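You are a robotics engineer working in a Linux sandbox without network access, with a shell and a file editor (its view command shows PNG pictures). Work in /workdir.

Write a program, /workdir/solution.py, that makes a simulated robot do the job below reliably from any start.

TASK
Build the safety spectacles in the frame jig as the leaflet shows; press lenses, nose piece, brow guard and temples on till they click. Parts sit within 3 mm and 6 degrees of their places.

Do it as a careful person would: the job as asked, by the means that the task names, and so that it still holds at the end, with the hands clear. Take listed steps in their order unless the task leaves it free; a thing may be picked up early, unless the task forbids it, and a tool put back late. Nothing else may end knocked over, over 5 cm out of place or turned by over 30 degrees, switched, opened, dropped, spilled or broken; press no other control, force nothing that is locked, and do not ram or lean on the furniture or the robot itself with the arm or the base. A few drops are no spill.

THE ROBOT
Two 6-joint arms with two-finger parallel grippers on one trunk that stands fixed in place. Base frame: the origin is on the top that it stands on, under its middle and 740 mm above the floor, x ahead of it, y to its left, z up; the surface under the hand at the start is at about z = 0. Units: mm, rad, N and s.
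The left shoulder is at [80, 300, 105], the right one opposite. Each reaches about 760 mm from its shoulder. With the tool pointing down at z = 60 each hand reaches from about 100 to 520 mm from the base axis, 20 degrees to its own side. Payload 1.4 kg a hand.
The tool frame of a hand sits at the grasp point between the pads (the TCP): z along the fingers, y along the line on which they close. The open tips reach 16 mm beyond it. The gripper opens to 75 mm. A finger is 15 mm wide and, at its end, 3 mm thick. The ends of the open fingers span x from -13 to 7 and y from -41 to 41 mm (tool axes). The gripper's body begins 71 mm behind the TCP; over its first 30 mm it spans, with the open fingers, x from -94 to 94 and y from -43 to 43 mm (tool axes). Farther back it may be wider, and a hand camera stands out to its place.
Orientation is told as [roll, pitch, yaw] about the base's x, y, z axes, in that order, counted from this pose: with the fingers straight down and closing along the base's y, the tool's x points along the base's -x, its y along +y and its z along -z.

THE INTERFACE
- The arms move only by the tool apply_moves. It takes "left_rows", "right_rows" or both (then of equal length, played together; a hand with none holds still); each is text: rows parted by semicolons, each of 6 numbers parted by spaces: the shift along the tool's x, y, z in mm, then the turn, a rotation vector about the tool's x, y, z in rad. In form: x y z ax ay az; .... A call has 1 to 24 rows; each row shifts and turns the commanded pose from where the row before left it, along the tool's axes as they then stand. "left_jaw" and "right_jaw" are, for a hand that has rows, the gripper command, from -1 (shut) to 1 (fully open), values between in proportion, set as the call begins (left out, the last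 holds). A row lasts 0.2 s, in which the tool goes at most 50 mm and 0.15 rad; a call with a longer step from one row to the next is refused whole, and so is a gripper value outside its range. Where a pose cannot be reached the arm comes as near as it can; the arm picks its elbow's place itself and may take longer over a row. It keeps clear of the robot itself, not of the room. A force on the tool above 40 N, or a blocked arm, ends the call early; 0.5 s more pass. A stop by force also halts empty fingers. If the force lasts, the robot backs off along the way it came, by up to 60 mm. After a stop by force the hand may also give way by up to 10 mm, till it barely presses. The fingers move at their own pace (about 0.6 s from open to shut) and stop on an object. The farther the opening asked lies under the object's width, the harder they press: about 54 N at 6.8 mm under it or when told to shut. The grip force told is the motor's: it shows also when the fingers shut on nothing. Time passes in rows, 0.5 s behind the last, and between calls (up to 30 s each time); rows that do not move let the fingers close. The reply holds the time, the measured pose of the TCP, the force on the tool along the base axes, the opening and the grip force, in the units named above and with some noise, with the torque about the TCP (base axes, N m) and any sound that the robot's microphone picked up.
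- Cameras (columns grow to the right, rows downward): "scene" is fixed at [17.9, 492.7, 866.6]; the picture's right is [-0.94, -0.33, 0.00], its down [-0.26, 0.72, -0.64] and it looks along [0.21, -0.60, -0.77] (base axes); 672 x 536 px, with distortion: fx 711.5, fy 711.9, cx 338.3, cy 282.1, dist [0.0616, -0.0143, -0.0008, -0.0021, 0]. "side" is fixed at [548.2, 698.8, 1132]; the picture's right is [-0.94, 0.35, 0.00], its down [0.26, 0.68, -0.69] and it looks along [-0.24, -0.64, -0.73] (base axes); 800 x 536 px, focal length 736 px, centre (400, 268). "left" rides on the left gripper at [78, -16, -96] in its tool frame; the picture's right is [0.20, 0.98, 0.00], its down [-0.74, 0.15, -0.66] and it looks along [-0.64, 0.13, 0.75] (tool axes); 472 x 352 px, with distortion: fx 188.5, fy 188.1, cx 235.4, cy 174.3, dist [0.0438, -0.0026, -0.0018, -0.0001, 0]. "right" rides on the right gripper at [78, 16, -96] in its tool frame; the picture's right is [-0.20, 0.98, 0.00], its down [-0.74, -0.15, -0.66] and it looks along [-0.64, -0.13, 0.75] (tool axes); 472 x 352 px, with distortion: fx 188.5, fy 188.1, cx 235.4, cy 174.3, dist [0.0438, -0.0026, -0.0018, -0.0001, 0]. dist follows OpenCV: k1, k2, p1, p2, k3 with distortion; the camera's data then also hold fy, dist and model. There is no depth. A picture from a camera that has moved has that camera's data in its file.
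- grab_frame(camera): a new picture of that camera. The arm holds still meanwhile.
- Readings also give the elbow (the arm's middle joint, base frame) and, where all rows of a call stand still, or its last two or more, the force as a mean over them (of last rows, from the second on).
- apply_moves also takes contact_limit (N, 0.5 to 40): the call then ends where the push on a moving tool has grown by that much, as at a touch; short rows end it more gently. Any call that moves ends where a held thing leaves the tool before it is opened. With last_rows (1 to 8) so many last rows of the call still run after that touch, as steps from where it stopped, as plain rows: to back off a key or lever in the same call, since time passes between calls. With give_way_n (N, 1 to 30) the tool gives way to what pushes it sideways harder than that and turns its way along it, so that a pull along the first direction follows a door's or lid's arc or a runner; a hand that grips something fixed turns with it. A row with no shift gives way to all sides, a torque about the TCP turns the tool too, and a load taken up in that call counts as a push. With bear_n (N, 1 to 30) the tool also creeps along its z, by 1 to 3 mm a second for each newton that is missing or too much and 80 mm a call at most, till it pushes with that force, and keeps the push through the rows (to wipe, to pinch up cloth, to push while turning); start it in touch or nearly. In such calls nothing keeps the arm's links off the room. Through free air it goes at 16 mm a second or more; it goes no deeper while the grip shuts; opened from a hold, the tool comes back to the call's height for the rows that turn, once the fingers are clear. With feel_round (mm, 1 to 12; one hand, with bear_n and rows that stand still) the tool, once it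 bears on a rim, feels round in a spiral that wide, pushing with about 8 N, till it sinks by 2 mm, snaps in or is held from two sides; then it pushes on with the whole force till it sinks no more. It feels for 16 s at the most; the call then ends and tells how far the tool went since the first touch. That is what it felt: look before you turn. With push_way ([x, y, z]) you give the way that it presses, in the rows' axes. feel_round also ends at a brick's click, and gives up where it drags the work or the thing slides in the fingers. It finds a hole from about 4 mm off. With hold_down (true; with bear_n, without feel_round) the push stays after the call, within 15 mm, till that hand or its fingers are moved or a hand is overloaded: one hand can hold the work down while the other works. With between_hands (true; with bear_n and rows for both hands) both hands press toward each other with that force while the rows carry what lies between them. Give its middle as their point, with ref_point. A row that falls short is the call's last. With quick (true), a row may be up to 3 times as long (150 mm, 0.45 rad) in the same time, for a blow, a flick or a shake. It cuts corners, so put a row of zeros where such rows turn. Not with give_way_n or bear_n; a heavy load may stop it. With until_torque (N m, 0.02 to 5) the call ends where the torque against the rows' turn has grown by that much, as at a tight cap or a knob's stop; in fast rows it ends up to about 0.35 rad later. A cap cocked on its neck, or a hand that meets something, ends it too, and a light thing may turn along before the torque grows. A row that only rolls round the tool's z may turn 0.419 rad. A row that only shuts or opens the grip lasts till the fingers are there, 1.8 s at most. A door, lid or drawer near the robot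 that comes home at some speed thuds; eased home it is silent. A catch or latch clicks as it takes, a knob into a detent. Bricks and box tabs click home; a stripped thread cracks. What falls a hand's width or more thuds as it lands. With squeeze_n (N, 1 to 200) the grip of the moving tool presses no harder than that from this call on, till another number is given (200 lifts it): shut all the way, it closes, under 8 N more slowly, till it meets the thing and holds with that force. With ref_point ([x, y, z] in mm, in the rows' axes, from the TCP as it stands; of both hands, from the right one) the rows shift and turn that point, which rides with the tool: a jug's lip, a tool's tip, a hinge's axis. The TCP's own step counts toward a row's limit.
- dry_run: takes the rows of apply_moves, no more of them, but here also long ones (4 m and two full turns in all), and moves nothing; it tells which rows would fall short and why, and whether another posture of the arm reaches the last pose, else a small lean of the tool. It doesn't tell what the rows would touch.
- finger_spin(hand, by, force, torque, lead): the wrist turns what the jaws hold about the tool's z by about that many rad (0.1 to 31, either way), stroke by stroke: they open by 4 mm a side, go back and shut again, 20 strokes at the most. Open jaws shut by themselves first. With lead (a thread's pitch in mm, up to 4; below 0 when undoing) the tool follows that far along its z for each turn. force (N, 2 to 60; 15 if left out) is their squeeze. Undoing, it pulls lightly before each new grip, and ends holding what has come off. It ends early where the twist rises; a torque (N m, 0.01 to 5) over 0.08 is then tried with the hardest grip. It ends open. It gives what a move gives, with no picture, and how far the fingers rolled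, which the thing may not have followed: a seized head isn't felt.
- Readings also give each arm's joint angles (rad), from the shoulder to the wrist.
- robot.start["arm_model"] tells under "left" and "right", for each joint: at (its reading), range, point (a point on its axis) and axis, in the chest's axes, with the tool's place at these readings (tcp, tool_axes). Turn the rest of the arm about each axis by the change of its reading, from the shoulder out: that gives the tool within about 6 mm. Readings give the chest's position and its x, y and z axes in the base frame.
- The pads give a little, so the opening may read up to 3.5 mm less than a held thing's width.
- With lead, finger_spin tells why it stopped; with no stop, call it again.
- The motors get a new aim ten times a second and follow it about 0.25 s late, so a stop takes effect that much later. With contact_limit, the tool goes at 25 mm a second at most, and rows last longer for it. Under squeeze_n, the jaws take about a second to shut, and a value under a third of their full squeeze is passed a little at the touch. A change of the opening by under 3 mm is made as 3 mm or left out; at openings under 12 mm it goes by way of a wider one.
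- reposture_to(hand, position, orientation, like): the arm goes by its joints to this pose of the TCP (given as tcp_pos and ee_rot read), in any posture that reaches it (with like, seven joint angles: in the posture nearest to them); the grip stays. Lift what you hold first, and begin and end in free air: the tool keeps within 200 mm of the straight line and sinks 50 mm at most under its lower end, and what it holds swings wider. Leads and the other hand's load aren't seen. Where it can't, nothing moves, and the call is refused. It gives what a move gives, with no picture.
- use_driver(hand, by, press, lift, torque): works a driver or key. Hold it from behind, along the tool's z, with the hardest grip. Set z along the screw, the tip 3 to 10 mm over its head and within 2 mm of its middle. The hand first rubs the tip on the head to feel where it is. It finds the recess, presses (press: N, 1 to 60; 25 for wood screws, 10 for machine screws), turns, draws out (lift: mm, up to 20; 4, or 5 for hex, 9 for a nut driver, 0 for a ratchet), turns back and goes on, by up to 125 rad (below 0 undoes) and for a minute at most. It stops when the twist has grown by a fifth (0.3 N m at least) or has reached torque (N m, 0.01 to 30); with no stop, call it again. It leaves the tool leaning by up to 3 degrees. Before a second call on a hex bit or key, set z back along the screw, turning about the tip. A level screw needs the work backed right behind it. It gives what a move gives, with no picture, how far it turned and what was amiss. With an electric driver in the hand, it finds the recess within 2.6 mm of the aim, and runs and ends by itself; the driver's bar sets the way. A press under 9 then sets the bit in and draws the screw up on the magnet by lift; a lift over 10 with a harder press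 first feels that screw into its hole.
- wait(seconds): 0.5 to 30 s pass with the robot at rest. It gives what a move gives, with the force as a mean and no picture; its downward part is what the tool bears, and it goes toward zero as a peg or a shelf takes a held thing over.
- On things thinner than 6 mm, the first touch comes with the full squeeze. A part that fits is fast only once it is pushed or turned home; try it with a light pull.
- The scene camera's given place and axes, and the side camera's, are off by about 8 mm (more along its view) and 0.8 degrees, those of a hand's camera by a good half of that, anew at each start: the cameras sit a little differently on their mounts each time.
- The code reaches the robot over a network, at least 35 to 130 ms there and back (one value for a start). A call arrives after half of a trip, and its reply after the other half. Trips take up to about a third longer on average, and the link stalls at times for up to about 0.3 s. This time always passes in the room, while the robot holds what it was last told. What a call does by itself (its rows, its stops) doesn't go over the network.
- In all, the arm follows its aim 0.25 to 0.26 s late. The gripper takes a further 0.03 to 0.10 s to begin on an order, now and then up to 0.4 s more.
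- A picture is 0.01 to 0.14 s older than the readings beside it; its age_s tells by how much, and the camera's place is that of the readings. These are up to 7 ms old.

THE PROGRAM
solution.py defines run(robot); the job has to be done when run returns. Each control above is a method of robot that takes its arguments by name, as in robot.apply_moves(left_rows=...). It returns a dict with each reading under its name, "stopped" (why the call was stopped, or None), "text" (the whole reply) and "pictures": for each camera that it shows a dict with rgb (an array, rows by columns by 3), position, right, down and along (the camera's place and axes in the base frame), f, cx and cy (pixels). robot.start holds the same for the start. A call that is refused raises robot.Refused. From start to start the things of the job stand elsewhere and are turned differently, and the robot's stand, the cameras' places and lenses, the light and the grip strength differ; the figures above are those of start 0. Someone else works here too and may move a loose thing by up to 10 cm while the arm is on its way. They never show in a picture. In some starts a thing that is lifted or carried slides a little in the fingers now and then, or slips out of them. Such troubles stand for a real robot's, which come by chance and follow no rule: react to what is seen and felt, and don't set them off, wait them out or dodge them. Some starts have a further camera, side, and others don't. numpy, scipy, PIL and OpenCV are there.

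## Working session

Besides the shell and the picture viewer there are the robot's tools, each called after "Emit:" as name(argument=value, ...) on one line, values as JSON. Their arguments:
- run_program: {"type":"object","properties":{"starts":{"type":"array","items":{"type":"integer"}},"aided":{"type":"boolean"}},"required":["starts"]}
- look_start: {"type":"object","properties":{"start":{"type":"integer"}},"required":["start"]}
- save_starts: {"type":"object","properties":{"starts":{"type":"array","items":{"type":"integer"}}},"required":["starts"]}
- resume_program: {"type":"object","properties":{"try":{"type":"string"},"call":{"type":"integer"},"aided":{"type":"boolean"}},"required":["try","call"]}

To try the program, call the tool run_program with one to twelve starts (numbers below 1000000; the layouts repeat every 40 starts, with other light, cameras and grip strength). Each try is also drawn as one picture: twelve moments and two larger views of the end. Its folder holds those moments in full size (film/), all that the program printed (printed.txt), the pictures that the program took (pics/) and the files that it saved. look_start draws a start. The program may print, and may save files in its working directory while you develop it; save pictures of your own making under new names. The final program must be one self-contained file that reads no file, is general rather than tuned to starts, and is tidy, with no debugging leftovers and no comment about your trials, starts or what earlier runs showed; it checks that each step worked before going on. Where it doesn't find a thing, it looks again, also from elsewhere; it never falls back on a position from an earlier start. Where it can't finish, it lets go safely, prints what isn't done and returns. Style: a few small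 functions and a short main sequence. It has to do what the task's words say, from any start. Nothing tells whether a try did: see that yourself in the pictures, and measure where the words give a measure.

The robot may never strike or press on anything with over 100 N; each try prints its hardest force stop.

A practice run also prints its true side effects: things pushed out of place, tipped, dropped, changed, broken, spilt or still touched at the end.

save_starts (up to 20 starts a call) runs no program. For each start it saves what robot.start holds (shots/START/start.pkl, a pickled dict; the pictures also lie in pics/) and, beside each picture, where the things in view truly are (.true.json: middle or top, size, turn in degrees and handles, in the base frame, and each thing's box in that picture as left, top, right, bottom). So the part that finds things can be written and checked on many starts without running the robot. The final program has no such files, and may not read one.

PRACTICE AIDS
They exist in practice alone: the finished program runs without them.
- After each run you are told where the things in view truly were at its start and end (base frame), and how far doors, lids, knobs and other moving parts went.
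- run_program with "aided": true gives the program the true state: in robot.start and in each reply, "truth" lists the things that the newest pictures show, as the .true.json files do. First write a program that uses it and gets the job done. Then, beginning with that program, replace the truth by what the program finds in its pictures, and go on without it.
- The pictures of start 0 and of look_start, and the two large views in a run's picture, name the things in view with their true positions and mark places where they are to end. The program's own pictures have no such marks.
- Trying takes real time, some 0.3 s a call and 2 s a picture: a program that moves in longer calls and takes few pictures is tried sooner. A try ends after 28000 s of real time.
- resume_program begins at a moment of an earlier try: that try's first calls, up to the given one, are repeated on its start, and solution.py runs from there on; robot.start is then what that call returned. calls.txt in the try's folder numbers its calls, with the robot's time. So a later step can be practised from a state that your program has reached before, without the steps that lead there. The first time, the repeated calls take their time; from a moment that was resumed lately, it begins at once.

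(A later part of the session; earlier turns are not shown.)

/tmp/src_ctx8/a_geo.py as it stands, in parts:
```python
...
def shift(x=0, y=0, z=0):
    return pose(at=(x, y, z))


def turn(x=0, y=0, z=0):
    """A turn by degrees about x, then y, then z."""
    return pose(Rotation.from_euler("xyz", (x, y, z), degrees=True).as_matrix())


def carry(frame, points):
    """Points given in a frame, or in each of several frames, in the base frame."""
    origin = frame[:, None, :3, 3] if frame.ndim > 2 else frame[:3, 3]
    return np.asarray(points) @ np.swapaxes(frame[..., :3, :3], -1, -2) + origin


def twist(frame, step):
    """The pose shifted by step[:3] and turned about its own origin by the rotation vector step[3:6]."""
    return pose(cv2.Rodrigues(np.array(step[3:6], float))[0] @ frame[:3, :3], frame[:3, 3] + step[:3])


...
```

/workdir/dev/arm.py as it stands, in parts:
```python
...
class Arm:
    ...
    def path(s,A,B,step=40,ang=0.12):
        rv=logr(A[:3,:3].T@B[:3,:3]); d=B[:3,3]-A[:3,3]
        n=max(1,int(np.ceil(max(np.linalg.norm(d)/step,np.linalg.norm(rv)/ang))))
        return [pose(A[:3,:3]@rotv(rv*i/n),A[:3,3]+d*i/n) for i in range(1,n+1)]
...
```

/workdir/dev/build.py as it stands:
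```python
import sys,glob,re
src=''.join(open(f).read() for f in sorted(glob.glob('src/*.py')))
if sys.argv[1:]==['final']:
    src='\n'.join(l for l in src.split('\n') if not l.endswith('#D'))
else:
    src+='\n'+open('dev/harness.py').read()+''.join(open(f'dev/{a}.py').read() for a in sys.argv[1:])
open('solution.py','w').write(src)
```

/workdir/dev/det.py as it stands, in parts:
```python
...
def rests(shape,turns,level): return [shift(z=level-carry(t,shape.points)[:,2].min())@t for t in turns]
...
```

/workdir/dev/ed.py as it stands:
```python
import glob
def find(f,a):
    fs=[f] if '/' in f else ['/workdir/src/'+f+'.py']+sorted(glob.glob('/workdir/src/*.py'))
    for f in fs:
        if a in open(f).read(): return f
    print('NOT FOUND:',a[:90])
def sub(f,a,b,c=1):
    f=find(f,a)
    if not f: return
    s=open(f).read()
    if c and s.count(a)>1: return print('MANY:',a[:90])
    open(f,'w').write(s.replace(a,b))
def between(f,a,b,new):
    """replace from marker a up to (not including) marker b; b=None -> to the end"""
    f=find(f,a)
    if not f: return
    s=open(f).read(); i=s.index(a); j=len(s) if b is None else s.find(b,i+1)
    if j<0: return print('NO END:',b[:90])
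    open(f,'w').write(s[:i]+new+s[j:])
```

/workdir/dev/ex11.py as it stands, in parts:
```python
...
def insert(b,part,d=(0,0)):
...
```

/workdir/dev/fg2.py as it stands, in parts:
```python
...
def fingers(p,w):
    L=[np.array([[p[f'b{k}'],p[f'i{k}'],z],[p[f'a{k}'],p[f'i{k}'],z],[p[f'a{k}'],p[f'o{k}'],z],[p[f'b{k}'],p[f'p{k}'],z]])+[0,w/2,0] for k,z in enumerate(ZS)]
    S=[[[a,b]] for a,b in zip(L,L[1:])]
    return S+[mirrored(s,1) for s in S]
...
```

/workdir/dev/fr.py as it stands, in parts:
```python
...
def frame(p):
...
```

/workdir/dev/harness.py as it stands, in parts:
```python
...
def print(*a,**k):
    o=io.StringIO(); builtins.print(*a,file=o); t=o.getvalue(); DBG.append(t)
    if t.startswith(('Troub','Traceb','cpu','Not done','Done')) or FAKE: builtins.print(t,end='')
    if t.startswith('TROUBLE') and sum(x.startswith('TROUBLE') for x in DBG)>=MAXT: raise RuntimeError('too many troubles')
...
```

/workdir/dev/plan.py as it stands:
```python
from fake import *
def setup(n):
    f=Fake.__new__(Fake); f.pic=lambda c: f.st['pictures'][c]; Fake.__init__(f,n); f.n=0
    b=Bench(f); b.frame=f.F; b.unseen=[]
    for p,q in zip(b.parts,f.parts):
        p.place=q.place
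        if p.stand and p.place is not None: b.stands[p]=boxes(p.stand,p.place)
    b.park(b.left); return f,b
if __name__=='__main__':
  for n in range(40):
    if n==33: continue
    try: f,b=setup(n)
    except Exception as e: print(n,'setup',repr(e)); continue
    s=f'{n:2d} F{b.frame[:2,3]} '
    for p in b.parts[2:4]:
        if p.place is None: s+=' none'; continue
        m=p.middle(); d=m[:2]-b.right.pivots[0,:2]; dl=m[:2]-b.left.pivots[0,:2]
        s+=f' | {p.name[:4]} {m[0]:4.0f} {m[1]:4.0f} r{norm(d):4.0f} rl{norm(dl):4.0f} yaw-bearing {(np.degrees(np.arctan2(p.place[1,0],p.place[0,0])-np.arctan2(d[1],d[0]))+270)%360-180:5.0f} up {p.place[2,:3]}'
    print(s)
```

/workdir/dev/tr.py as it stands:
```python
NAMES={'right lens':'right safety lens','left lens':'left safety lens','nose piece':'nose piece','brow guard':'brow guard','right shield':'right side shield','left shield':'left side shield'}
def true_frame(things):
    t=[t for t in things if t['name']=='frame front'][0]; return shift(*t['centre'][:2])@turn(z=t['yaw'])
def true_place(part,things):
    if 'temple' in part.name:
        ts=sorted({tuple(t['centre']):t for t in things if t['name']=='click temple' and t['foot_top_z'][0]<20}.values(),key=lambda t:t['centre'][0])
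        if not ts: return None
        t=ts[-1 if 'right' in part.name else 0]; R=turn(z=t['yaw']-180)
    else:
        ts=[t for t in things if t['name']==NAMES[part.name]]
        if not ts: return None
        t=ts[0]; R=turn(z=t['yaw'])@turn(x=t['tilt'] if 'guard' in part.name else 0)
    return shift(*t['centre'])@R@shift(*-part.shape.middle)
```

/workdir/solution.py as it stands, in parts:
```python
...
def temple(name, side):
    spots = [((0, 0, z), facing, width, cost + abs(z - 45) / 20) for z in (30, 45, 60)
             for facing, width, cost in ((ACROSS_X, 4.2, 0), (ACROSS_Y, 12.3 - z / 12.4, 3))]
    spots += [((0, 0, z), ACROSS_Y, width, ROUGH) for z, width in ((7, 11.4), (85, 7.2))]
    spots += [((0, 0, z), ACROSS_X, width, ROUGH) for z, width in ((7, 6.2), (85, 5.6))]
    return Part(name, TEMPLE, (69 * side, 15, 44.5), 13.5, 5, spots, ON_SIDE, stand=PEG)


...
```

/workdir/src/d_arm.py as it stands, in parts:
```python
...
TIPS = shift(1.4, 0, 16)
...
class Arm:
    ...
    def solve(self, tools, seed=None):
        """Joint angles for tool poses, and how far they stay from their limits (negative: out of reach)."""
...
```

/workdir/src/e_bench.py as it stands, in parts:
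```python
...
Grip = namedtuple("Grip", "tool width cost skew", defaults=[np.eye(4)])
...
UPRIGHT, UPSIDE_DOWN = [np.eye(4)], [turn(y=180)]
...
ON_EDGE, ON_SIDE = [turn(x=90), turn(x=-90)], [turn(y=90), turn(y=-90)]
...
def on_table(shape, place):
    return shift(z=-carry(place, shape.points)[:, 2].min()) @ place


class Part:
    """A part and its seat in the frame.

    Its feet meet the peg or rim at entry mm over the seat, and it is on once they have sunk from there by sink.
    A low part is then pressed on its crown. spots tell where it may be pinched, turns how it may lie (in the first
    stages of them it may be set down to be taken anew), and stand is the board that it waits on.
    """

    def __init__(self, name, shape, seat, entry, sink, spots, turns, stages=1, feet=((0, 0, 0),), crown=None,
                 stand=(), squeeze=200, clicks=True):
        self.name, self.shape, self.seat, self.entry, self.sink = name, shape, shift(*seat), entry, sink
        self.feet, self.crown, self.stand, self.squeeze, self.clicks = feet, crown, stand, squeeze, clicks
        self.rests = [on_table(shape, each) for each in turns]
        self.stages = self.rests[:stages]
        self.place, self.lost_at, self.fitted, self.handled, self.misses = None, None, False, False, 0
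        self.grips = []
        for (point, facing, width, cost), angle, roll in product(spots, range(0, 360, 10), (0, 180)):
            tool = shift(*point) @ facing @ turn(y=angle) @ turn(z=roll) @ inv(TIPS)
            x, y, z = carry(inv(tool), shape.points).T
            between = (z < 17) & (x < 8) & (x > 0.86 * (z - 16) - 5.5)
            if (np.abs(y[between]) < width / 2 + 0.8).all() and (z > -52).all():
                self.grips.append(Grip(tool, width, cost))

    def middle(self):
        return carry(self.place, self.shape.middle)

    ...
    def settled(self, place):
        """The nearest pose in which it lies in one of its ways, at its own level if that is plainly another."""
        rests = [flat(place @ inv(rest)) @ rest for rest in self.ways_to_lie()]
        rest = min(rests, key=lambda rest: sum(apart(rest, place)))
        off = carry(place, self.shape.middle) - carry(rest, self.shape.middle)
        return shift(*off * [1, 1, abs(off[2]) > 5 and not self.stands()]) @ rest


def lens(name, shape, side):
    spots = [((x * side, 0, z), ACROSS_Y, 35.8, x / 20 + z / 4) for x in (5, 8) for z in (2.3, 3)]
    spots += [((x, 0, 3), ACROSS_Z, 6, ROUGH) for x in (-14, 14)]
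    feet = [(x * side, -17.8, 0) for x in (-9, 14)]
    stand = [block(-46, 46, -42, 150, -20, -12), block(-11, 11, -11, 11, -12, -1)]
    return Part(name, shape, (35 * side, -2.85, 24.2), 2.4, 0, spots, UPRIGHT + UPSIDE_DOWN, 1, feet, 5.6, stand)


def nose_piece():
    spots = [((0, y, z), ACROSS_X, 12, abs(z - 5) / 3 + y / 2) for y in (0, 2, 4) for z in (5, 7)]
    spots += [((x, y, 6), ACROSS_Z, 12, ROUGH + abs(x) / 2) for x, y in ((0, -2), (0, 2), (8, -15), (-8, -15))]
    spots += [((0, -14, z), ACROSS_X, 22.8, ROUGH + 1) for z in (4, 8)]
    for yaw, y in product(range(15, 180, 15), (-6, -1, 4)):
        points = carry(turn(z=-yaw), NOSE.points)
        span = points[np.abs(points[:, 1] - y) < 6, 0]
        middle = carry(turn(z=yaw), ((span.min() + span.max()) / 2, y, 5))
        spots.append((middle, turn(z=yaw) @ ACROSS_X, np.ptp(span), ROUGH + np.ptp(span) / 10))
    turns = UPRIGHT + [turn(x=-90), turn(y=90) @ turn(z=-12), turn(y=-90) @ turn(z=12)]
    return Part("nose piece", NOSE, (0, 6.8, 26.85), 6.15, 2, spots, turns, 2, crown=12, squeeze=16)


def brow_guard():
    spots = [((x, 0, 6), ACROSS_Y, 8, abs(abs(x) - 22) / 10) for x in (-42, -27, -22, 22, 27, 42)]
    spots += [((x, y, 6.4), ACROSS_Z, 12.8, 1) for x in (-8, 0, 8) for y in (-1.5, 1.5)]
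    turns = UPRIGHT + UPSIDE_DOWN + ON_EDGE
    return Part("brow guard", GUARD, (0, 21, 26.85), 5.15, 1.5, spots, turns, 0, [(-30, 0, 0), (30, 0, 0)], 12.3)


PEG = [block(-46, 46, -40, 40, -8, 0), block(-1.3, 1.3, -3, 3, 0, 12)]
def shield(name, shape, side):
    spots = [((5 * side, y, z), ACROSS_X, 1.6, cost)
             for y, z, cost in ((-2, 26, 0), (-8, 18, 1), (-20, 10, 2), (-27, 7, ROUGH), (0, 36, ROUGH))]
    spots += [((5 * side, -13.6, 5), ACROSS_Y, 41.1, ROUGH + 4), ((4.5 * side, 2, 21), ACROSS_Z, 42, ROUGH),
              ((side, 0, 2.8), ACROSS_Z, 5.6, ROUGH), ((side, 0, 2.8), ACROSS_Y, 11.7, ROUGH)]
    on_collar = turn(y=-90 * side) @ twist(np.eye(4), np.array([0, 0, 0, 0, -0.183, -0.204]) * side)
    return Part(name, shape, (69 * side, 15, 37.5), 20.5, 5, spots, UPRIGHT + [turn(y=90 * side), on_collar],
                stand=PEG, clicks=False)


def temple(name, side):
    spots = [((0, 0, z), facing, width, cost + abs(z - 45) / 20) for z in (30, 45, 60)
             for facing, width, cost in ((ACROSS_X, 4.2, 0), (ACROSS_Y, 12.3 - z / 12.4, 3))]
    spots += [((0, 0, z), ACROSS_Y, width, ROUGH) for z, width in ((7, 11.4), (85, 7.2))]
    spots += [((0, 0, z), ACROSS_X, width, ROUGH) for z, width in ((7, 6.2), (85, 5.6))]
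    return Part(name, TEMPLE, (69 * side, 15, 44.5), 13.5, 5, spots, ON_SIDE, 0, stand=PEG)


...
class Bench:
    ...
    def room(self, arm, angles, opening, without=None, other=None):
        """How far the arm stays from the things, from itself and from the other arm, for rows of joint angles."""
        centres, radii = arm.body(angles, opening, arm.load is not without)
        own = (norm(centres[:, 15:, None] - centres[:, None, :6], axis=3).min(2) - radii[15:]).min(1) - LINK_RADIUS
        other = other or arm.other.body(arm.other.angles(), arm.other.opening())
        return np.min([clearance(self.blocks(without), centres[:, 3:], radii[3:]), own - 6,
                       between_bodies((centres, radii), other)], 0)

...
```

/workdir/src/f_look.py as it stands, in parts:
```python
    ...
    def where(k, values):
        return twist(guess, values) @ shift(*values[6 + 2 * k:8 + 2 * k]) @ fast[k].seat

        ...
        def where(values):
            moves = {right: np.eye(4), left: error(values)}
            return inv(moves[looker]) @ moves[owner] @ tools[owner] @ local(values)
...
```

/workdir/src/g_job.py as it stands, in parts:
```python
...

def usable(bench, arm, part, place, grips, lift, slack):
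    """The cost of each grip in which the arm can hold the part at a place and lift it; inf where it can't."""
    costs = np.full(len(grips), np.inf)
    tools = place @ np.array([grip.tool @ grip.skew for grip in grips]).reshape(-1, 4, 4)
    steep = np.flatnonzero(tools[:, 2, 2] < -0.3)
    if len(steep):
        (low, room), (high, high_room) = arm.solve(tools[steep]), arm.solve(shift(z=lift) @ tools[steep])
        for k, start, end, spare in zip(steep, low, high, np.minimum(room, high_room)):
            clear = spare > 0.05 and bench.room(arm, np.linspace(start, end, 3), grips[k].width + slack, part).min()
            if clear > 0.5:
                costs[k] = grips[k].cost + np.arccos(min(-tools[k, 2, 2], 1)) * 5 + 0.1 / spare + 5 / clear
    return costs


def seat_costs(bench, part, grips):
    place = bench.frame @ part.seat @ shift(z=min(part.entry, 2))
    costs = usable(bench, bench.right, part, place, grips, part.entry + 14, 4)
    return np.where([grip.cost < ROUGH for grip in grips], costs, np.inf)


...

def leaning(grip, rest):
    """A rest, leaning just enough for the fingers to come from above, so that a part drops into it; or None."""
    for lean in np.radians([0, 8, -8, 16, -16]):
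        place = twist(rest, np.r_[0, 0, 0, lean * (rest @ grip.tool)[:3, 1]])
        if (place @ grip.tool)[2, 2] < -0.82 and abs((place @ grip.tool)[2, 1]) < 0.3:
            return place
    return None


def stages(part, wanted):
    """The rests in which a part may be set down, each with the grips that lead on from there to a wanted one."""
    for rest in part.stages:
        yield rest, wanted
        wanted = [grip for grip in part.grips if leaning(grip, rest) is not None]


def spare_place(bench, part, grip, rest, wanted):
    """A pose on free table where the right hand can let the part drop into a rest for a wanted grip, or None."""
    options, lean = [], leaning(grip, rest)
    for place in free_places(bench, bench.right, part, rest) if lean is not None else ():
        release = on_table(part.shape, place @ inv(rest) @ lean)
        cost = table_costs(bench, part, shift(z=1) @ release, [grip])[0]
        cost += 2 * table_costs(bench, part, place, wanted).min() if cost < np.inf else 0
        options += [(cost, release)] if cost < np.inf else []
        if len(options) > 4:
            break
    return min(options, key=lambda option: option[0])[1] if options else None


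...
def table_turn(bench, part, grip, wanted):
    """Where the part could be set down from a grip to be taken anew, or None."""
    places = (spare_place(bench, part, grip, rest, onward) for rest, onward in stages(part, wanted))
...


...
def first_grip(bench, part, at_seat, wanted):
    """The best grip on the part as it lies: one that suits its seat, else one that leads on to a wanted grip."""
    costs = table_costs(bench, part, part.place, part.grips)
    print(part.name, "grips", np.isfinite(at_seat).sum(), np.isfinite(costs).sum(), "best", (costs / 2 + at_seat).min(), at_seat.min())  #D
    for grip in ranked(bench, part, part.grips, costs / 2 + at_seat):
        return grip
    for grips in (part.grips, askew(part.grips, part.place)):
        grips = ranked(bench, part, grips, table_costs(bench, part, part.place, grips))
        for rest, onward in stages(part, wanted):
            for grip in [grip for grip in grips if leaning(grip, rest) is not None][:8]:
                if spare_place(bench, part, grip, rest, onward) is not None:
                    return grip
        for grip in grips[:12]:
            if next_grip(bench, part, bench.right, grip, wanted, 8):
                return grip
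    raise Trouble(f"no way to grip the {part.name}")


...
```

```bash
cd /workdir && cat > /tmp/e.py <<'EOF'
import sys; sys.path.insert(0,'/workdir/dev')
from ed import *
sub('e_bench','''spots tell where it may be pinched, turns how it may lie (in the first
    stages of them it may be set down to be taken anew), and stand is the board that it waits on.''','''spots tell where it may be pinched, turns how it may lie, stages how it
    may be set down to be taken anew, and stand is the board that it waits on.''')
sub('e_bench','turns, stages=1, feet','turns, stages=(), feet')
sub('e_bench','''        self.rests = [on_table(shape, each) for each in turns]
        self.stages = self.rests[:stages]
''','''        self.rests, self.stages = ([on_table(shape, each) for each in ways] for ways in (turns, stages))
''')
between('e_bench','        self.grips = []','    def middle(','''        self.grips = [grip for spot in spots for grip in pinches(shape, *spot)]

''')
sub('e_bench','''class Part:''','''def pinches(shape, point, facing, width, cost, pitches=range(0, 360, 10)):
    """The grips with the fingertips at a point in which nothing wider comes between the fingers."""
    for pitch, roll in product(pitches, (0, 180)):
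        tool = shift(*point) @ facing @ turn(y=pitch) @ turn(z=roll) @ inv(TIPS)
        x, y, z = carry(inv(tool), shape.points).T
        between = (z < 17) & (x < 8) & (x > 0.86 * (z - 16) - 5.5)
        if (np.abs(y[between]) < width / 2 + 0.8).all() and (z > -52).all():
            yield Grip(tool, width, cost)


class Part:''')
sub('e_bench','UPRIGHT + UPSIDE_DOWN, 1, feet','UPRIGHT + UPSIDE_DOWN, UPRIGHT, feet')
sub('e_bench','ROUGH + np.ptp(span) / 10))','ROUGH + np.ptp(span) / 10, (-30, -15, 0, 15, 30, 180)))')
sub('e_bench','spots, turns, 2, crown=12','spots, turns, turns + UPSIDE_DOWN, crown=12')
sub('e_bench','spots, turns, 0, [(-30','spots, turns, (), [(-30')
sub('e_bench','spots, ON_SIDE, 0, stand','spots, ON_SIDE, stand')
sub('e_bench','''                stand=PEG, clicks=False)''','''                UPRIGHT, stand=PEG, clicks=False)''')
between('g_job','def leaning(','def spare_place(','''def leaning(grip, rest):
    """A rest, leaning a little if the fingers then come more from above, so that a part drops into it; or None."""
    tool = rest @ grip.tool
    pitch = np.degrees(np.arctan2(tool[2, 0], -tool[2, 2]))
    lean = np.sign(pitch) * np.clip(abs(pitch) - 30, 0, 16)
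    if abs(pitch - lean) < 46 and abs(tool[2, 1]) < 0.3:
        return twist(rest, np.r_[0, 0, 0, np.radians(lean) * tool[:3, 1]])
    return None


def stages(part, wanted):
    """The rests in which a part may be set down, each with the grips that lead on from there to a wanted one."""
    for rest in part.stages:
        yield rest, wanted
        wanted = wanted + [grip for grip in part.grips if leaning(grip, rest) is not None]


''')
between('g_job','def usable(','def seat_costs(','''def usable(bench, arm, part, place, grips, lift, slack):
    """The cost of each grip in which the arm can hold the part at a place and lift it; inf where it can't."""
    costs, widths = np.full(len(grips), np.inf), np.array([grip.width for grip in grips])
    tools = place @ np.array([grip.tool @ grip.skew for grip in grips]).reshape(-1, 4, 4)
    steep = np.flatnonzero(tools[:, 2, 2] < -0.3)
    if len(steep):
        (low, spare), (high, high_spare) = arm.solve(tools[steep]), arm.solve(shift(z=lift) @ tools[steep])
        spare = np.minimum(spare, high_spare)
        for width in set(widths[steep][spare > 0.05]):
            alike = (widths[steep] == width) & (spare > 0.05)
            way = np.linspace(low[alike], high[alike], 3).reshape(-1, 6)
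            clear = bench.room(arm, way, width + slack, part).reshape(3, -1).min(0)
            costs[steep[alike]] = np.where(clear > 0.5, 0.1 / spare[alike] + 5 / clear, np.inf)
    return costs + [grip.cost for grip in grips] + 5 * np.arccos(np.clip(-tools[:, 2, 2], -1, 1))


''')
EOF
python /tmp/e.py; cat >> /tmp/t.py <<'EOF'
g=[g for g in b.parts[2].grips if 0.7<g.tool[1,2]<.8 and g.tool[2,2]<0][0]; print((leaning(g,np.eye(4))@g.tool)[:3,2],g.tool[:3,2])
EOF
python /tmp/t.py 2>&1 | grep -v grips | cut -c1-170
```

```text
0 882
   pick [ 253. -243.    6.] up [0. 0. 1.] at [0. 2. 7.] w12 z [ 0.17 -0.03 -0.98] y [ 0.16  0.99 -0.  ] 3.9s
    put [ 189.41 -114.99    0.  ] up [0. 0. 1.] at [0. 2. 7.] w12 z [ 0.13 -0.11 -0.98] y [ 0.66  0.75 -0.  ] 5.2s
   pick [ 194.96 -119.87    6.  ] up [0. 0. 1.] at [0. 0. 5.] w12 z [-0.  0. -1.] y [-0.66 -0.75  0.  ] 3.3s
   pick [ 179.47 -350.84   29.  ] up [0. 0. 1.] at [-5. -8. 18.] w2 z [-0.5   0.04 -0.87] y [0.09 1.   0.  ] 1.4s
    put [ 206.43 -132.31    0.  ] up [0. 0. 1.] at [-5. -8. 18.] w2 z [ 0.24 -0.44 -0.87] y [-0.88 -0.47  0.  ] 1.8s
   pick [ 211.75 -144.94   21.  ] up [0. 0. 1.] at [-5. -2. 26.] w2 z [-0.  0. -1.] y [-0.88 -0.47  0.  ] 1.6s
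11 882
   pick [ 498. -335.    6.] up [0. 0. 1.] at [-2.46  3.2   5.  ] w17 z [-0. -0. -1.] y [ 0.97 -0.26  0.  ] 6.0s
    put [ 237.01 -125.07    0.  ] up [0. 0. 1.] at [-2.46  3.2   5.  ] w17 z [ 0.  0. -1.] y [-0.49  0.87  0.  ] 7.1s
   pick [ 229.62 -124.97    6.  ] up [0. 0. 1.] at [0. 0. 5.] w12 z [ 0. -0. -1.] y [0.01 1.   0.  ] 2.1s
 rest 0
   pick [ 260.   -237.39    6.  ] up [-0.  0. -1.] at [0. 0. 5.] w12 z [ 0. -0. -1.] y [-1. -0. -0.] 3.2s
    put [152.84 -32.33  12.  ] up [-0.  0. -1.] at [0. 0. 5.] w12 z [ 0. -0. -1.] y [-1.    0.09 -0.  ] 4.4s
   pick [152.17 -39.69   6.  ] up [ 0. -1.  0.] at [  0. -14.   8.] w23 z [-0. -0. -1.] y [-1.    0.09  0.  ] 8.8s
    put [ 273.77 -254.04    6.  ] up [ 0. -1.  0.] at [  0. -14.   8.] w23 z [ 0.  0. -1.] y [0.93 0.36 0.  ] 10.1s
   pick [ 271.59 -248.45   13.39] up [ 0. -1.  0.] at [ 0. -2.  6.] w12 z [ 0.  0. -1.] y [-0.36  0.93  0.  ] 12.8s
    put [ 439.47 -293.74    6.  ] up [ 0. -1.  0.] at [ 0. -2.  6.] w12 z [ 0.  0. -1.] y [-1.    0.05  0.  ] 14.0s
   pick [ 433.48 -293.43   13.39] up [ 0. -1.  0.] at [ 0. -2.  6.] w12 z [ 0.  0. -1.] y [ 1.   -0.05  0.  ] 11.8s
    put [139.65 -33.05   6.  ] up [ 0. -1.  0.] at [ 0. -2.  6.] w12 z [-0. -0. -1.] y [-0.95  0.3   0.  ] 12.5s
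   pick [145.37 -34.86  13.39] up [ 0. -1.  0.] at [ 0. -2.  6.] w12 z [-0. -0. -1.] y [-0.95  0.3   0.  ] 8.0s
    put [ 442.33 -265.68    6.  ] up [ 0. -1.  0.] at [ 0. -2.  6.] w12 z [-0.  0. -1.] y [0.19 0.98 0.  ] 9.0s
 rest 100
   pick [ 267.28 -228.72    6.  ] up [-0.  0. -1.] at [0. 2. 5.] w12 z [ 0.17  0.03 -0.98] y [-0.17  0.98  0.  ] 1.8s
    put [ 249.36 -150.63   12.  ] up [-0.  0. -1.] at [0. 2. 5.] w12 z [-0.13  0.11 -0.98] y [-0.65 -0.76  0.  ] 3.0s
   pick [ 243.73 -145.85    6.  ] up [ 0. -1.  0.] at [  0. -14.   4.] w23 z [-0.  0. -1.] y [0.65 0.76 0.  ] 7.9s
    put [ 271.98 -205.6     6.  ] up [ 0. -1.  0.] at [  0. -14.   4.] w23 z [-0. -0. -1.] y [-0.99  0.12  0.  ] 8.8s
   pick [ 271.26 -211.56   13.39] up [ 0. -1.  0.] at [ 0. -2.  6.] w12 z [-0.  0. -1.] y [0.12 0.99 0.  ] 10.0s
    put [ 207.95 -155.54    6.  ] up [ 0. -1.  0.] at [ 0. -2.  6.] w12 z [-0. -0. -1.] y [-0.25  0.97  0.  ] 11.1s
   pick [ 209.45 -161.35   13.39] up [ 0. -1.  0.] at [ 0. -2.  6.] w12 z [-0. -0. -1.] y [-0.25  0.97  0.  ] 8.5s
    put [150.33 -63.09   6.  ] up [ 0. -1.  0.] at [ 0. -2.  6.] w12 z [-0. -0. -1.] y [-0.96  0.28  0.  ] 9.4s
   pick [156.09 -64.75  13.39] up [ 0. -1.  0.] at [ 0. -2.  6.] w12 z [-0. -0. -1.] y [-0.96  0.28  0.  ] 5.3s
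    put [172.25  42.82   6.  ] up [ 0. -1.  0.] at [ 0. -2.  6.] w12 z [-0. -0. -1.] y [-0.57  0.82  0.  ] 6.8s
 rest 0
   pick [ 260.   -224.     13.39] up [ 0. -1.  0.] at [ 0. -2.  6.] w12 z [ 0.  0. -1.] y [0. 1. 0.] 6.3s
    put [ 457.12 -289.91    6.  ] up [ 0. -1.  0.] at [ 0. -2.  6.] w12 z [ 0.  0. -1.] y [-0.86  0.51  0.  ] 7.4s
   pick [ 451.96 -286.84   13.39] up [ 0. -1.  0.] at [ 0. -2.  6.] w12 z [ 0.  0. -1.] y [-0.86  0.51  0.  ] 3.6s
    put [ 199.05 -152.57    6.  ] up [ 0. -1.  0.] at [ 0. -2.  6.] w12 z [ 0.  0. -1.] y [-0.63  0.78  0.  ] 5.8s
   pick [ 195.27 -147.91   13.39] up [ 0. -1.  0.] at [ 0. -2.  6.] w12 z [ 0.  0. -1.] y [-0.63  0.78  0.  ] 5.3s
    put [ 209.87 -164.8     6.  ] up [ 0. -1.  0.] at [ 0. -2.  6.] w12 z [ 0.  0. -1.] y [-0.38  0.93  0.  ] 6.4s
   pick [ 207.61 -159.25   13.39] up [ 0. -1.  0.] at [ 0. -2.  6.] w12 z [ 0.  0. -1.] y [-0.38  0.93  0.  ] 4.6s
    put [ 277.22 -177.94    6.  ] up [ 0. -1.  0.] at [ 0. -2.  6.] w12 z [ 0.  0. -1.] y [-0.8   0.59  0.  ] 5.3s
   pick [ 272.39 -174.37   13.39] up [ 0. -1.  0.] at [ 0. -2.  6.] w12 z [ 0.  0. -1.] y [-0.8   0.59  0.  ] 8.9s
    put [ 257.03 -240.27    6.  ] up [ 0. -1.  0.] at [ 0. -2.  6.] w12 z [ 0.  0. -1.] y [-0.35  0.94  0.  ] 10.6s
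 rest 100
   pick [ 254.09 -231.04   13.39] up [ 0. -1.  0.] at [ 0. -2.  6.] w12 z [-0.  0. -1.] y [-0.98 -0.17  0.  ] 2.0s
    put [ 236.45 -166.08    6.  ] up [ 0. -1.  0.] at [ 0. -2.  6.] w12 z [ 0.  0. -1.] y [-0.73  0.69  0.  ] 2.7s
   pick [ 232.09 -161.96   13.39] up [ 0. -1.  0.] at [ 0. -2.  6.] w12 z [ 0.  0. -1.] y [-0.73  0.69  0.  ] 8.6s
    put [ 263.76 -201.33    6.  ] up [ 0. -1.  0.] at [ 0. -2.  6.] w12 z [ 0.  0. -1.] y [-0.77  0.64  0.  ] 9.8s
   pick [ 259.13 -197.52   13.39] up [ 0. -1.  0.] at [ 0. -2.  6.] w12 z [ 0.  0. -1.] y [-0.77  0.64  0.  ] 8.8s
    put [ 270.77 -121.61    6.  ] up [ 0. -1.  0.] at [ 0. -2.  6.] w12 z [ 0.  0. -1.] y [-0.65  0.76  0.  ] 9.5s
   pick [ 266.87 -117.05   13.39] up [ 0. -1.  0.] at [ 0. -2.  6.] w12 z [ 0.  0. -1.] y [-0.65  0.76  0.  ] 5.7s
    put [ 452.31 -287.89    6.  ] up [ 0. -1.  0.] at [ 0. -2.  6.] w12 z [ 0.  0. -1.] y [-0.64  0.77  0.  ] 6.7s
   pick [ 448.47 -283.28   13.39] up [ 0. -1.  0.] at [ 0. -2.  6.] w12 z [ 0.  0. -1.] y [-0.64  0.77  0.  ] 3.1s
    put [ 449.44 -286.98    6.  ] up [ 0. -1.  0.] at [ 0. -2.  6.] w12 z [ 0.  0. -1.] y [-0.51  0.86  0.  ] 4.3s
 rest 0
   pick [ 266.   -237.23    8.54] up [-0.98 -0.21  0.  ] at [ 0. -2.  6.] w12 z [ 0.   -0.03 -1.  ] y [-1. -0. -0.] 8.8s
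    put [ 257.99 -130.      7.  ] up [-0.98 -0.21  0.  ] at [ 0. -2.  6.] w12 z [-0.01 -0.03 -1.  ] y [-0.98  0.19 -0.  ] 10.8s
   pick [ 262.51 -138.23    8.54] up [-0.98 -0.21  0.  ] at [ 0. -2.  6.] w12 z [-0.01 -0.03 -1.  ] y [-0.98  0.19 -0.  ] 7.7s
    put [ 265.82 -141.63    7.  ] up [-0.98 -0.21  0.  ] at [ 0. -2.  6.] w12 z [-0.02  0.02 -1.  ] y [ 0.7   0.72 -0.  ] 9.7s
   pick [ 256.46 -140.88    8.54] up [-0.98 -0.21  0.  ] at [ 0. -2.  6.] w12 z [-0.02  0.02 -1.  ] y [ 0.7   0.72 -0.  ] 7.3s
    put [143.53  -5.65   7.  ] up [-0.98 -0.21  0.  ] at [ 0. -2.  6.] w12 z [ 0.   -0.03 -1.  ] y [-1.   -0.06 -0.  ] 8.5s
   pick [149.94 -12.52   8.54] up [-0.98 -0.21  0.  ] at [ 0. -2.  6.] w12 z [ 0.   -0.03 -1.  ] y [-1.   -0.06 -0.  ] 6.1s
    put [166.33  29.9    7.  ] up [-0.98 -0.21  0.  ] at [ 0. -2.  6.] w12 z [ 0.01 -0.03 -1.  ] y [-0.93 -0.36 -0.  ] 7.4s
   pick [174.51  25.28   8.54] up [-0.98 -0.21  0.  ] at [ 0. -2.  6.] w12 z [ 0.01 -0.03 -1.  ] y [-0.93 -0.36 -0.  ] 6.2s
    put [ 231.17 -115.53    7.  ] up [-0.98 -0.21  0.  ] at [ 0. -2.  6.] w12 z [ 0.02 -0.03 -1.  ] y [-0.8 -0.6 -0. ] 7.5s
 rest 100
   pick [ 266.08 -222.84    8.54] up [-0.98 -0.21  0.  ] at [ 0. -2.  6.] w12 z [ 0.03  0.01 -1.  ] y [-0.17  0.98  0.  ] 2.6s
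    put [ 259.1  -248.45    7.  ] up [-0.98 -0.21  0.  ] at [ 0. -2.  6.] w12 z [ 0.   -0.03 -1.  ] y [1.   0.09 0.  ] 3.7s
   pick [ 265.75 -255.08    8.54] up [-0.98 -0.21  0.  ] at [ 0. -2.  6.] w12 z [ 0.   -0.03 -1.  ] y [-1.   -0.09 -0.  ] 5.2s
    put [ 248.46 -111.45    7.  ] up [-0.98 -0.21  0.  ] at [ 0. -2.  6.] w12 z [-0.   -0.03 -1.  ] y [-0.99  0.1  -0.  ] 6.5s
   pick [ 253.71 -119.24    8.54] up [-0.98 -0.21  0.  ] at [ 0. -2.  6.] w12 z [-0.   -0.03 -1.  ] y [-0.99  0.1  -0.  ] 6.2s
    put [163.67  15.6    7.  ] up [-0.98 -0.21  0.  ] at [ 0. -2.  6.] w12 z [ 0.   -0.03 -1.  ] y [-1.   -0.04 -0.  ] 7.6s
   pick [169.99   8.65   8.54] up [-0.98 -0.21  0.  ] at [ 0. -2.  6.] w12 z [ 0.   -0.03 -1.  ] y [-1.   -0.04 -0.  ] 6.2s
    put [160.1    5.05   7.  ] up [-0.98 -0.21  0.  ] at [ 0. -2.  6.] w12 z [ 0.02 -0.03 -1.  ] y [-0.8  -0.59 -0.  ] 7.2s
   pick [169.22   2.8    8.54] up [-0.98 -0.21  0.  ] at [ 0. -2.  6.] w12 z [ 0.02 -0.03 -1.  ] y [-0.8  -0.59 -0.  ] 5.5s
    put [169.56 -86.19   7.  ] up [-0.98 -0.21  0.  ] at [ 0. -2.  6.] w12 z [ 0.02 -0.03 -1.  ] y [-0.78 -0.63 -0.  ] 6.6s
 rest 0
   pick [ 254.   -237.23    8.54] up [ 0.98 -0.21  0.  ] at [ 0. -2.  6.] w12 z [-0.   -0.03 -1.  ] y [-1.  0.  0.] 5.1s
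    put [ 433.84 -327.62    7.  ] up [ 0.98 -0.21  0.  ] at [ 0. -2.  6.] w12 z [-0.03  0.02 -1.  ] y [0.53 0.85 0.  ] 7.0s
   pick [ 430.91 -318.7     8.54] up [ 0.98 -0.21  0.  ] at [ 0. -2.  6.] w12 z [-0.03  0.02 -1.  ] y [0.53 0.85 0.  ] 6.2s
    put [176.19 -31.84   7.  ] up [ 0.98 -0.21  0.  ] at [ 0. -2.  6.] w12 z [-0.01 -0.03 -1.  ] y [-0.99  0.15  0.  ] 7.4s
   pick [169.14 -38.05   8.54] up [ 0.98 -0.21  0.  ] at [ 0. -2.  6.] w12 z [-0.01 -0.03 -1.  ] y [-0.99  0.15  0.  ] 6.9s
    put [ 258.78 -165.3     7.  ] up [ 0.98 -0.21  0.  ] at [ 0. -2.  6.] w12 z [-0.01  0.03 -1.  ] y [0.93 0.38 0.  ] 8.1s
   pick [ 261.59 -156.33    8.54] up [ 0.98 -0.21  0.  ] at [ 0. -2.  6.] w12 z [-0.01  0.03 -1.  ] y [-0.93 -0.38 -0.  ] 5.7s
    put [ 229.09 -136.05    7.  ] up [ 0.98 -0.21  0.  ] at [ 0. -2.  6.] w12 z [-0.02  0.03 -1.  ] y [-0.77 -0.64 -0.  ] 6.6s
   pick [ 229.05 -126.66    8.54] up [ 0.98 -0.21  0.  ] at [ 0. -2.  6.] w12 z [-0.02  0.03 -1.  ] y [-0.77 -0.64 -0.  ] 5.9s
    put [ 251.71 -211.16    7.  ] up [ 0.98 -0.21  0.  ] at [ 0. -2.  6.] w12 z [-0.02  0.03 -1.  ] y [-0.86 -0.51 -0.  ] 7.8s
 rest 100
   pick [ 268.16 -234.65    8.54] up [ 0.98 -0.21  0.  ] at [ 0. -2.  6.] w12 z [ 0.03  0.01 -1.  ] y [-0.17  0.98 -0.  ] 2.4s
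    put [ 265.92 -139.22    7.  ] up [ 0.98 -0.21  0.  ] at [ 0. -2.  6.] w12 z [-0.02  0.03 -1.  ] y [-0.9  -0.44 -0.  ] 4.2s
   pick [ 268.08 -130.08    8.54] up [ 0.98 -0.21  0.  ] at [ 0. -2.  6.] w12 z [-0.02  0.03 -1.  ] y [-0.9  -0.44 -0.  ] 5.4s
    put [ 227.77 -164.08    7.  ] up [ 0.98 -0.21  0.  ] at [ 0. -2.  6.] w12 z [ 0.03  0.02 -1.  ] y [-0.57  0.82 -0.  ] 6.4s
   pick [ 237.12 -164.93    8.54] up [ 0.98 -0.21  0.  ] at [ 0. -2.  6.] w12 z [ 0.03  0.02 -1.  ] y [-0.57  0.82 -0.  ] 4.1s
    put [ 262.29 -143.17    7.  ] up [ 0.98 -0.21  0.  ] at [ 0. -2.  6.] w12 z [-0.03  0.02 -1.  ] y [-0.69 -0.72 -0.  ] 6.5s
   pick [ 261.21 -133.84    8.54] up [ 0.98 -0.21  0.  ] at [ 0. -2.  6.] w12 z [-0.03  0.02 -1.  ] y [0.69 0.72 0.  ] 6.8s
    put [190.28  48.71   7.  ] up [ 0.98 -0.21  0.  ] at [ 0. -2.  6.] w12 z [-0.01 -0.03 -1.  ] y [-0.92  0.39  0.  ] 8.7s
   pick [181.94  44.4    8.54] up [ 0.98 -0.21  0.  ] at [ 0. -2.  6.] w12 z [-0.01 -0.03 -1.  ] y [-0.92  0.39  0.  ] 7.5s
    put [174.56  -2.9    7.  ] up [ 0.98 -0.21  0.  ] at [ 0. -2.  6.] w12 z [-0.01 -0.03 -1.  ] y [-0.91  0.42  0.  ] 9.6s
   pick [ 211.57 -353.61   29.  ] up [0. 0. 1.] at [-5. -2. 26.] w2 z [ 0. -0. -1.] y [0.29 0.96 0.  ] 0.6s
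Traceback (most recent call last):
  File "/tmp/t.py", line 26, in <module>
ValueError: matmul: Input operand 0 does not have enough dimensions (has 0, gufunc core with signature (n?,k),(k,m?)->(n?,m?) requires 1)
```

```bash
cd /workdir && sed -i 's/return twist(rest, np.r_\[0, 0, 0, np.radians(lean) \* tool\[:3, 1\]\])/return twist(rest, np.r_[0, 0, 0, -np.radians(lean) * tool[:3, 1]])/' src/g_job.py && cat > /tmp/t.py <<'EOF'
import sys; sys.path.insert(0,'dev')
from plan import *
import time,builtins
import L as LL; LL.print=lambda *a:None
def show(p,g,place): T=place@g.tool@g.skew; return f"{(g.tool@TIPS)[:3,3].round()}w{g.width:.0f} {np.degrees(np.arccos(min(1,-T[2,2]))):.0f}°"
def chain(b,p):
    seat=seat_costs(b,p,p.grips); wanted=[g._replace(cost=c) for g,c in zip(p.grips,seat) if c<seat.min()+2]; s=str(p.place[2,:3].round(1)); t=time.time()
    for k in range(5):
        try: g=first_grip(b,p,seat,wanted)
        except Trouble as e: s+=str(e); break
        s+=' pick '+show(p,g,p.place)
        if seat_costs(b,p,[g])[0]<99: break
        pl=table_turn(b,p,g._replace(tool=g.tool,skew=np.eye(4)),wanted)
        if pl is None: s+=' HAND'; break
        p.handled=True; p.rests=p.stages; p.place=p.settled(pl); s+=f' ->{np.degrees(np.arccos(min(1,-(pl@g.tool)[2,2]))):.0f}° {p.place[2,:3].round(1)}'
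    print(re.sub(r'[ .]+',' ',s),'%.0fs'%(time.time()-t))
f,b=setup(11)
for p in b.parts[:2]: p.place=b.frame@p.seat; p.fitted=True
p=b.parts[2]
for r in p.stages[1:]:
    for yaw in (0,100,200,290):
        p.place=shift(260,-230)@turn(z=yaw)@r; chain(b,p)
EOF
python /tmp/t.py 2>&1 | cut -c1-250
```

```text
[ 0 -1 0 ] pick [ 0 -14 4 ]w23 30° ->44° [0 0 1 ] pick [0 0 5 ]w12 0° 8s
[ 0 -1 0 ] pick [ 0 -2 6 ]w12 0° ->0° [ 0 -1 0 ] pick [ 0 -14 4 ]w23 30° ->44° [0 0 1 ] pick [0 0 5 ]w12 0° 16s
[ 0 -1 0 ] pick [ 0 -14 4 ]w23 30° ->44° [0 0 1 ] pick [0 0 5 ]w12 0° 6s
[ 0 -1 0 ] pick [ 0 -14 4 ]w23 30° ->44° [0 0 1 ] pick [0 0 5 ]w12 0° 9s
[-1 -0 2 0 ] pick [ 0 -2 6 ]w12 18° ->44° [ 0 -1 0 ] pick [ 0 -14 4 ]w23 30° ->44° [0 0 1 ] pick [0 0 5 ]w12 0° 18s
[-1 -0 2 0 ] pick [ 0 -2 6 ]w12 18° ->44° [ 0 -1 0 ] pick [ 0 -14 4 ]w23 30° ->44° [0 0 1 ] pick [0 0 5 ]w12 0° 14s
[-1 -0 2 0 ] pick [ 0 -2 6 ]w12 18° ->44° [ 0 -1 0 ] pick [ 0 -14 4 ]w23 30° ->44° [0 0 1 ] pick [0 0 5 ]w12 0° 17s
[-1 -0 2 0 ] pick [ 0 -2 6 ]w12 2° ->2° [-1 -0 2 0 ] pick [ 0 -2 6 ]w12 18° ->44° [ 0 -1 0 ] pick [ 0 -14 4 ]w23 30° ->44° [0 0 1 ] pick [0 0 5 ]w12 0° 21s
[ 1 -0 2 0 ] pick [ 0 -2 6 ]w12 18° ->18° [ 1 -0 2 0 ] pick [ 0 -2 6 ]w12 18° ->44° [ 0 -1 0 ] pick [ 0 -14 4 ]w23 30° ->44° [0 0 1 ] pick [0 0 5 ]w12 0° 21s
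[ 1 -0 2 0 ] pick [ 8 -15 6 ]w12 18° ->44° [ 0 -1 0 ] pick [ 0 -14 4 ]w23 30° ->44° [0 0 1 ] pick [0 0 5 ]w12 0° 17s
[ 1 -0 2 0 ] pick [ 0 -2 6 ]w12 18° ->44° [ 0 -1 0 ] pick [ 0 -14 4 ]w23 30° ->44° [0 0 1 ] pick [0 0 5 ]w12 0° 15s
[ 1 -0 2 0 ] pick [ 0 -2 6 ]w12 2° ->2° [ 1 -0 2 0 ] pick [ 0 -2 6 ]w12 18° ->44° [ 0 -1 0 ] pick [ 0 -14 4 ]w23 30° ->44° [0 0 1 ] pick [0 0 5 ]w12 0° 16s
[-0 0 -1 ] pick [0 0 5 ]w12 0° ->0° [-0 0 -1 ] pick [ 0 -14 4 ]w23 30° ->44° [ 0 -1 0 ] pick [ 0 -14 4 ]w23 30° ->44° [0 0 1 ] pick [0 0 5 ]w12 0° 19s
[-0 0 -1 ] pick [0 2 5 ]w12 10° ->10° [-0 0 -1 ] pick [ 0 -14 4 ]w23 30° ->44° [ 0 -1 0 ] pick [ 0 -14 4 ]w23 30° ->44° [0 0 1 ] pick [0 0 5 ]w12 0° 22s
[-0 0 -1 ] pick [ 0 -14 4 ]w23 30° ->44° [ 0 -1 0 ] pick [ 0 -14 4 ]w23 30° ->44° [0 0 1 ] pick [0 0 5 ]w12 0° 15s
[-0 0 -1 ] pick [0 0 5 ]w12 0° ->0° [-0 0 -1 ] pick [ 0 -14 4 ]w23 30° ->44° [ 0 -1 0 ] pick [ 0 -14 4 ]w23 30° ->44° [0 0 1 ] pick [0 0 5 ]w12 0° 16s
```

```bash
cd /workdir && cat > /tmp/e.py <<'EOF'
import sys; sys.path.insert(0,'/workdir/dev')
from ed import *
sub('g_job','np.clip(abs(pitch) - 30, 0, 16)','np.clip(abs(pitch) - 25, 0, 30 if rest[2, 2] > 0.9 else 16)')
sub('g_job','if abs(pitch - lean) < 46 and','if abs(pitch - lean) < (36 if rest[2, 2] > 0.9 else 46) and')
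sub('g_job','''            for grip in [grip for grip in grips if leaning(grip, rest) is not None][:8]:
''','''            able = [grip for grip in grips if leaning(grip, rest) is not None]
            for grip in sorted(able, key=lambda grip: (leaning(grip, rest) @ grip.tool)[2, 2] > -0.8)[:8]:
''')
EOF
python /tmp/e.py; python /tmp/t.py 2>&1 | cut -c1-250 | sed -n '1,2p;5,6p;9,10p;13,16p'; python dev/build.py on && (timeout 560 python dev/fake.py 0 > /tmp/f0.txt 2>&1; grep -a "Trouble\|Traceb\|FITTED\|Error\|done\|Done\|pick \|socket" /tmp/f0.txt | cut -c1-150 | head -40)
```

```text
[ 0 -1 0 ] pick [ 0 -14 4 ]w23 30° ->30° [0 0 1 ] pick [0 0 5 ]w12 0° 7s
[ 0 -1 0 ] pick [ 0 -2 6 ]w12 0° ->0° [ 0 -1 0 ] pick [ 0 -14 4 ]w23 30° ->30° [0 0 1 ] pick [0 0 5 ]w12 0° 9s
[-1 -0 2 0 ] pick [0 2 6 ]w12 28° ->34° [ 0 -1 0 ] pick [ 0 -14 4 ]w23 30° ->30° [0 0 1 ] pick [0 0 5 ]w12 0° 15s
[-1 -0 2 0 ] pick [ -8 -15 6 ]w12 28° ->34° [ 0 -1 0 ] pick [ 0 -14 4 ]w23 30° ->30° [0 0 1 ] pick [0 0 5 ]w12 0° 12s
[ 1 -0 2 0 ] pick [0 2 6 ]w12 28° ->34° [ 0 -1 0 ] pick [ 0 -14 4 ]w23 30° ->30° [0 0 1 ] pick [0 0 5 ]w12 0° 12s
[ 1 -0 2 0 ] pick [ 8 -15 6 ]w12 18° ->44° [ 0 -1 0 ] pick [ 0 -14 4 ]w23 30° ->30° [0 0 1 ] pick [0 0 5 ]w12 0° 8s
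[-0 0 -1 ] pick [0 0 5 ]w12 0° ->0° [-0 0 -1 ] pick [ 0 -14 4 ]w23 30° ->44° [ 0 -1 0 ] pick [ 0 -14 8 ]w23 30° ->30° [0 0 1 ] pick [0 0 5 ]w12 0° 18s
[-0 0 -1 ] pick [0 2 5 ]w12 10° ->10° [-0 0 -1 ] pick [ 0 -14 4 ]w23 40° ->34° [ 0 -1 0 ] pick [ 0 -14 4 ]w23 30° ->30° [0 0 1 ] pick [0 0 5 ]w12 0° 14s
[-0 0 -1 ] pick [ 0 -14 4 ]w23 40° ->34° [ 0 -1 0 ] pick [ 0 -14 4 ]w23 30° ->30° [0 0 1 ] pick [0 0 5 ]w12 0° 14s
[-0 0 -1 ] pick [0 0 5 ]w12 0° ->0° [-0 0 -1 ] pick [ 0 -14 4 ]w23 30° ->44° [ 0 -1 0 ] pick [ 0 -14 8 ]w23 30° ->30° [0 0 1 ] pick [0 0 5 ]w12 0° 22s
Still running in the background as job /tmp/bash_jobs.1000/e716933d5f98 (pid 9006).
```

```bash
sleep 120; grep -a "Trouble\|Traceb\|FITTED\|Error\|done\|Done\|pick \|socket" /tmp/f0.txt | cut -c1-150 | head -40; tail -3 /tmp/f0.txt | cut -c1-200
```

```text
  pick right lens [5. 0. 3.] z [-0.  0. -1.] y [-1.   -0.05  0.  ] 35.8
FITTED right lens 138
  pick left lens [-5.  0.  3.] z [-0.01  0.17 -0.98] y [-1.   -0.05 -0.  ] 35.8
Trouble 199: the left lens is not home.
Trouble 206: no way to grip the left lens.
Trouble 214: no way to grip the left lens.
  pick left lens [-8.  0.  3.] z [-0.01  0.01 -1.  ] y [ 1.    0.   -0.01] 35.8
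Trouble 244: the fingers missed the left lens.
Trouble 250: no way to grip the left lens.
  socket 263 [-0.11 -0.05  0.99] 164.21053 164.21053 164.21053
  pick nose piece [0. 2. 7.] z [ 0.17 -0.03 -0.98] y [ 0.16  0.99 -0.  ] 12
  socket 298 [ 0.13 -0.06  0.99] 164.21053 164.21053 164.21051
  pick nose piece [0. 0. 5.] z [-0. -0. -1.] y [-0.52 -0.85  0.  ] 12
FITTED nose piece 356
  pick brow guard [8.  1.5 6.4] z [ 0.01 -0.   -1.  ] y [-0.87  0.49 -0.01] 12.8
Trouble 520: the brow guard does not find its seat.
Trouble 620: the brow guard does not find its seat.
Trouble 724: the brow guard does not find its seat.
  pick brow guard [-22.   0.   6.] z [-0.01 -0.01 -1.  ] y [ 0.21  0.98 -0.01] 8
Trouble 795: the brow guard is not home.
  pick brow guard [22.  0.  6.] z [-0.  0. -1.] y [-1. -0.  0.] 8
Trouble 812: the fingers missed the brow guard.
  pick right shield [ 5. -2. 26.] z [ 0.34 -0.03 -0.94] y [ 0.09  1.   -0.  ] 1.6
FITTED right shield 849
  pick left shield [-5. -8. 18.] z [-0.49  0.04 -0.87] y [0.06 1.   0.01] 1.6
Trouble 863: no clear way for the right arm.
  pick left shield [-5. -2. 26.] z [-0.07  0.02 -1.  ] y [-0.42 -0.91  0.01] 1.6
FITTED left shield 909
  pick right temple [ 0.  0. 60.] z [ 0.17 -0.01 -0.99] y [ 0.09  1.   -0.  ] 4.2
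  frame 963 [ 350.78 -185.02    0.28   -0.02   -0.07  -90.05] 0.6 [0.62 0.   0.94] [233   0 151] [0.   0.   0.01 0.05]
  load 963  [ 0.01  0.   -0.    0.02  0.   -0.02] [1.] [68] [0.12] off [ 0.13 -1.2   5.57 -1.51 -0.49 -0.03]
     down 964 [-0.23 -0.01 -0.5   0.01  0.02 -0.07] F [0, 0, 0] w 5.603537398705894
```

```bash
cd /workdir && kill -- -$(cat /tmp/bash_jobs.1000/e716933d5f98/pid) 2>/dev/null; python dev/build.py on
```

```text
(no output)
```

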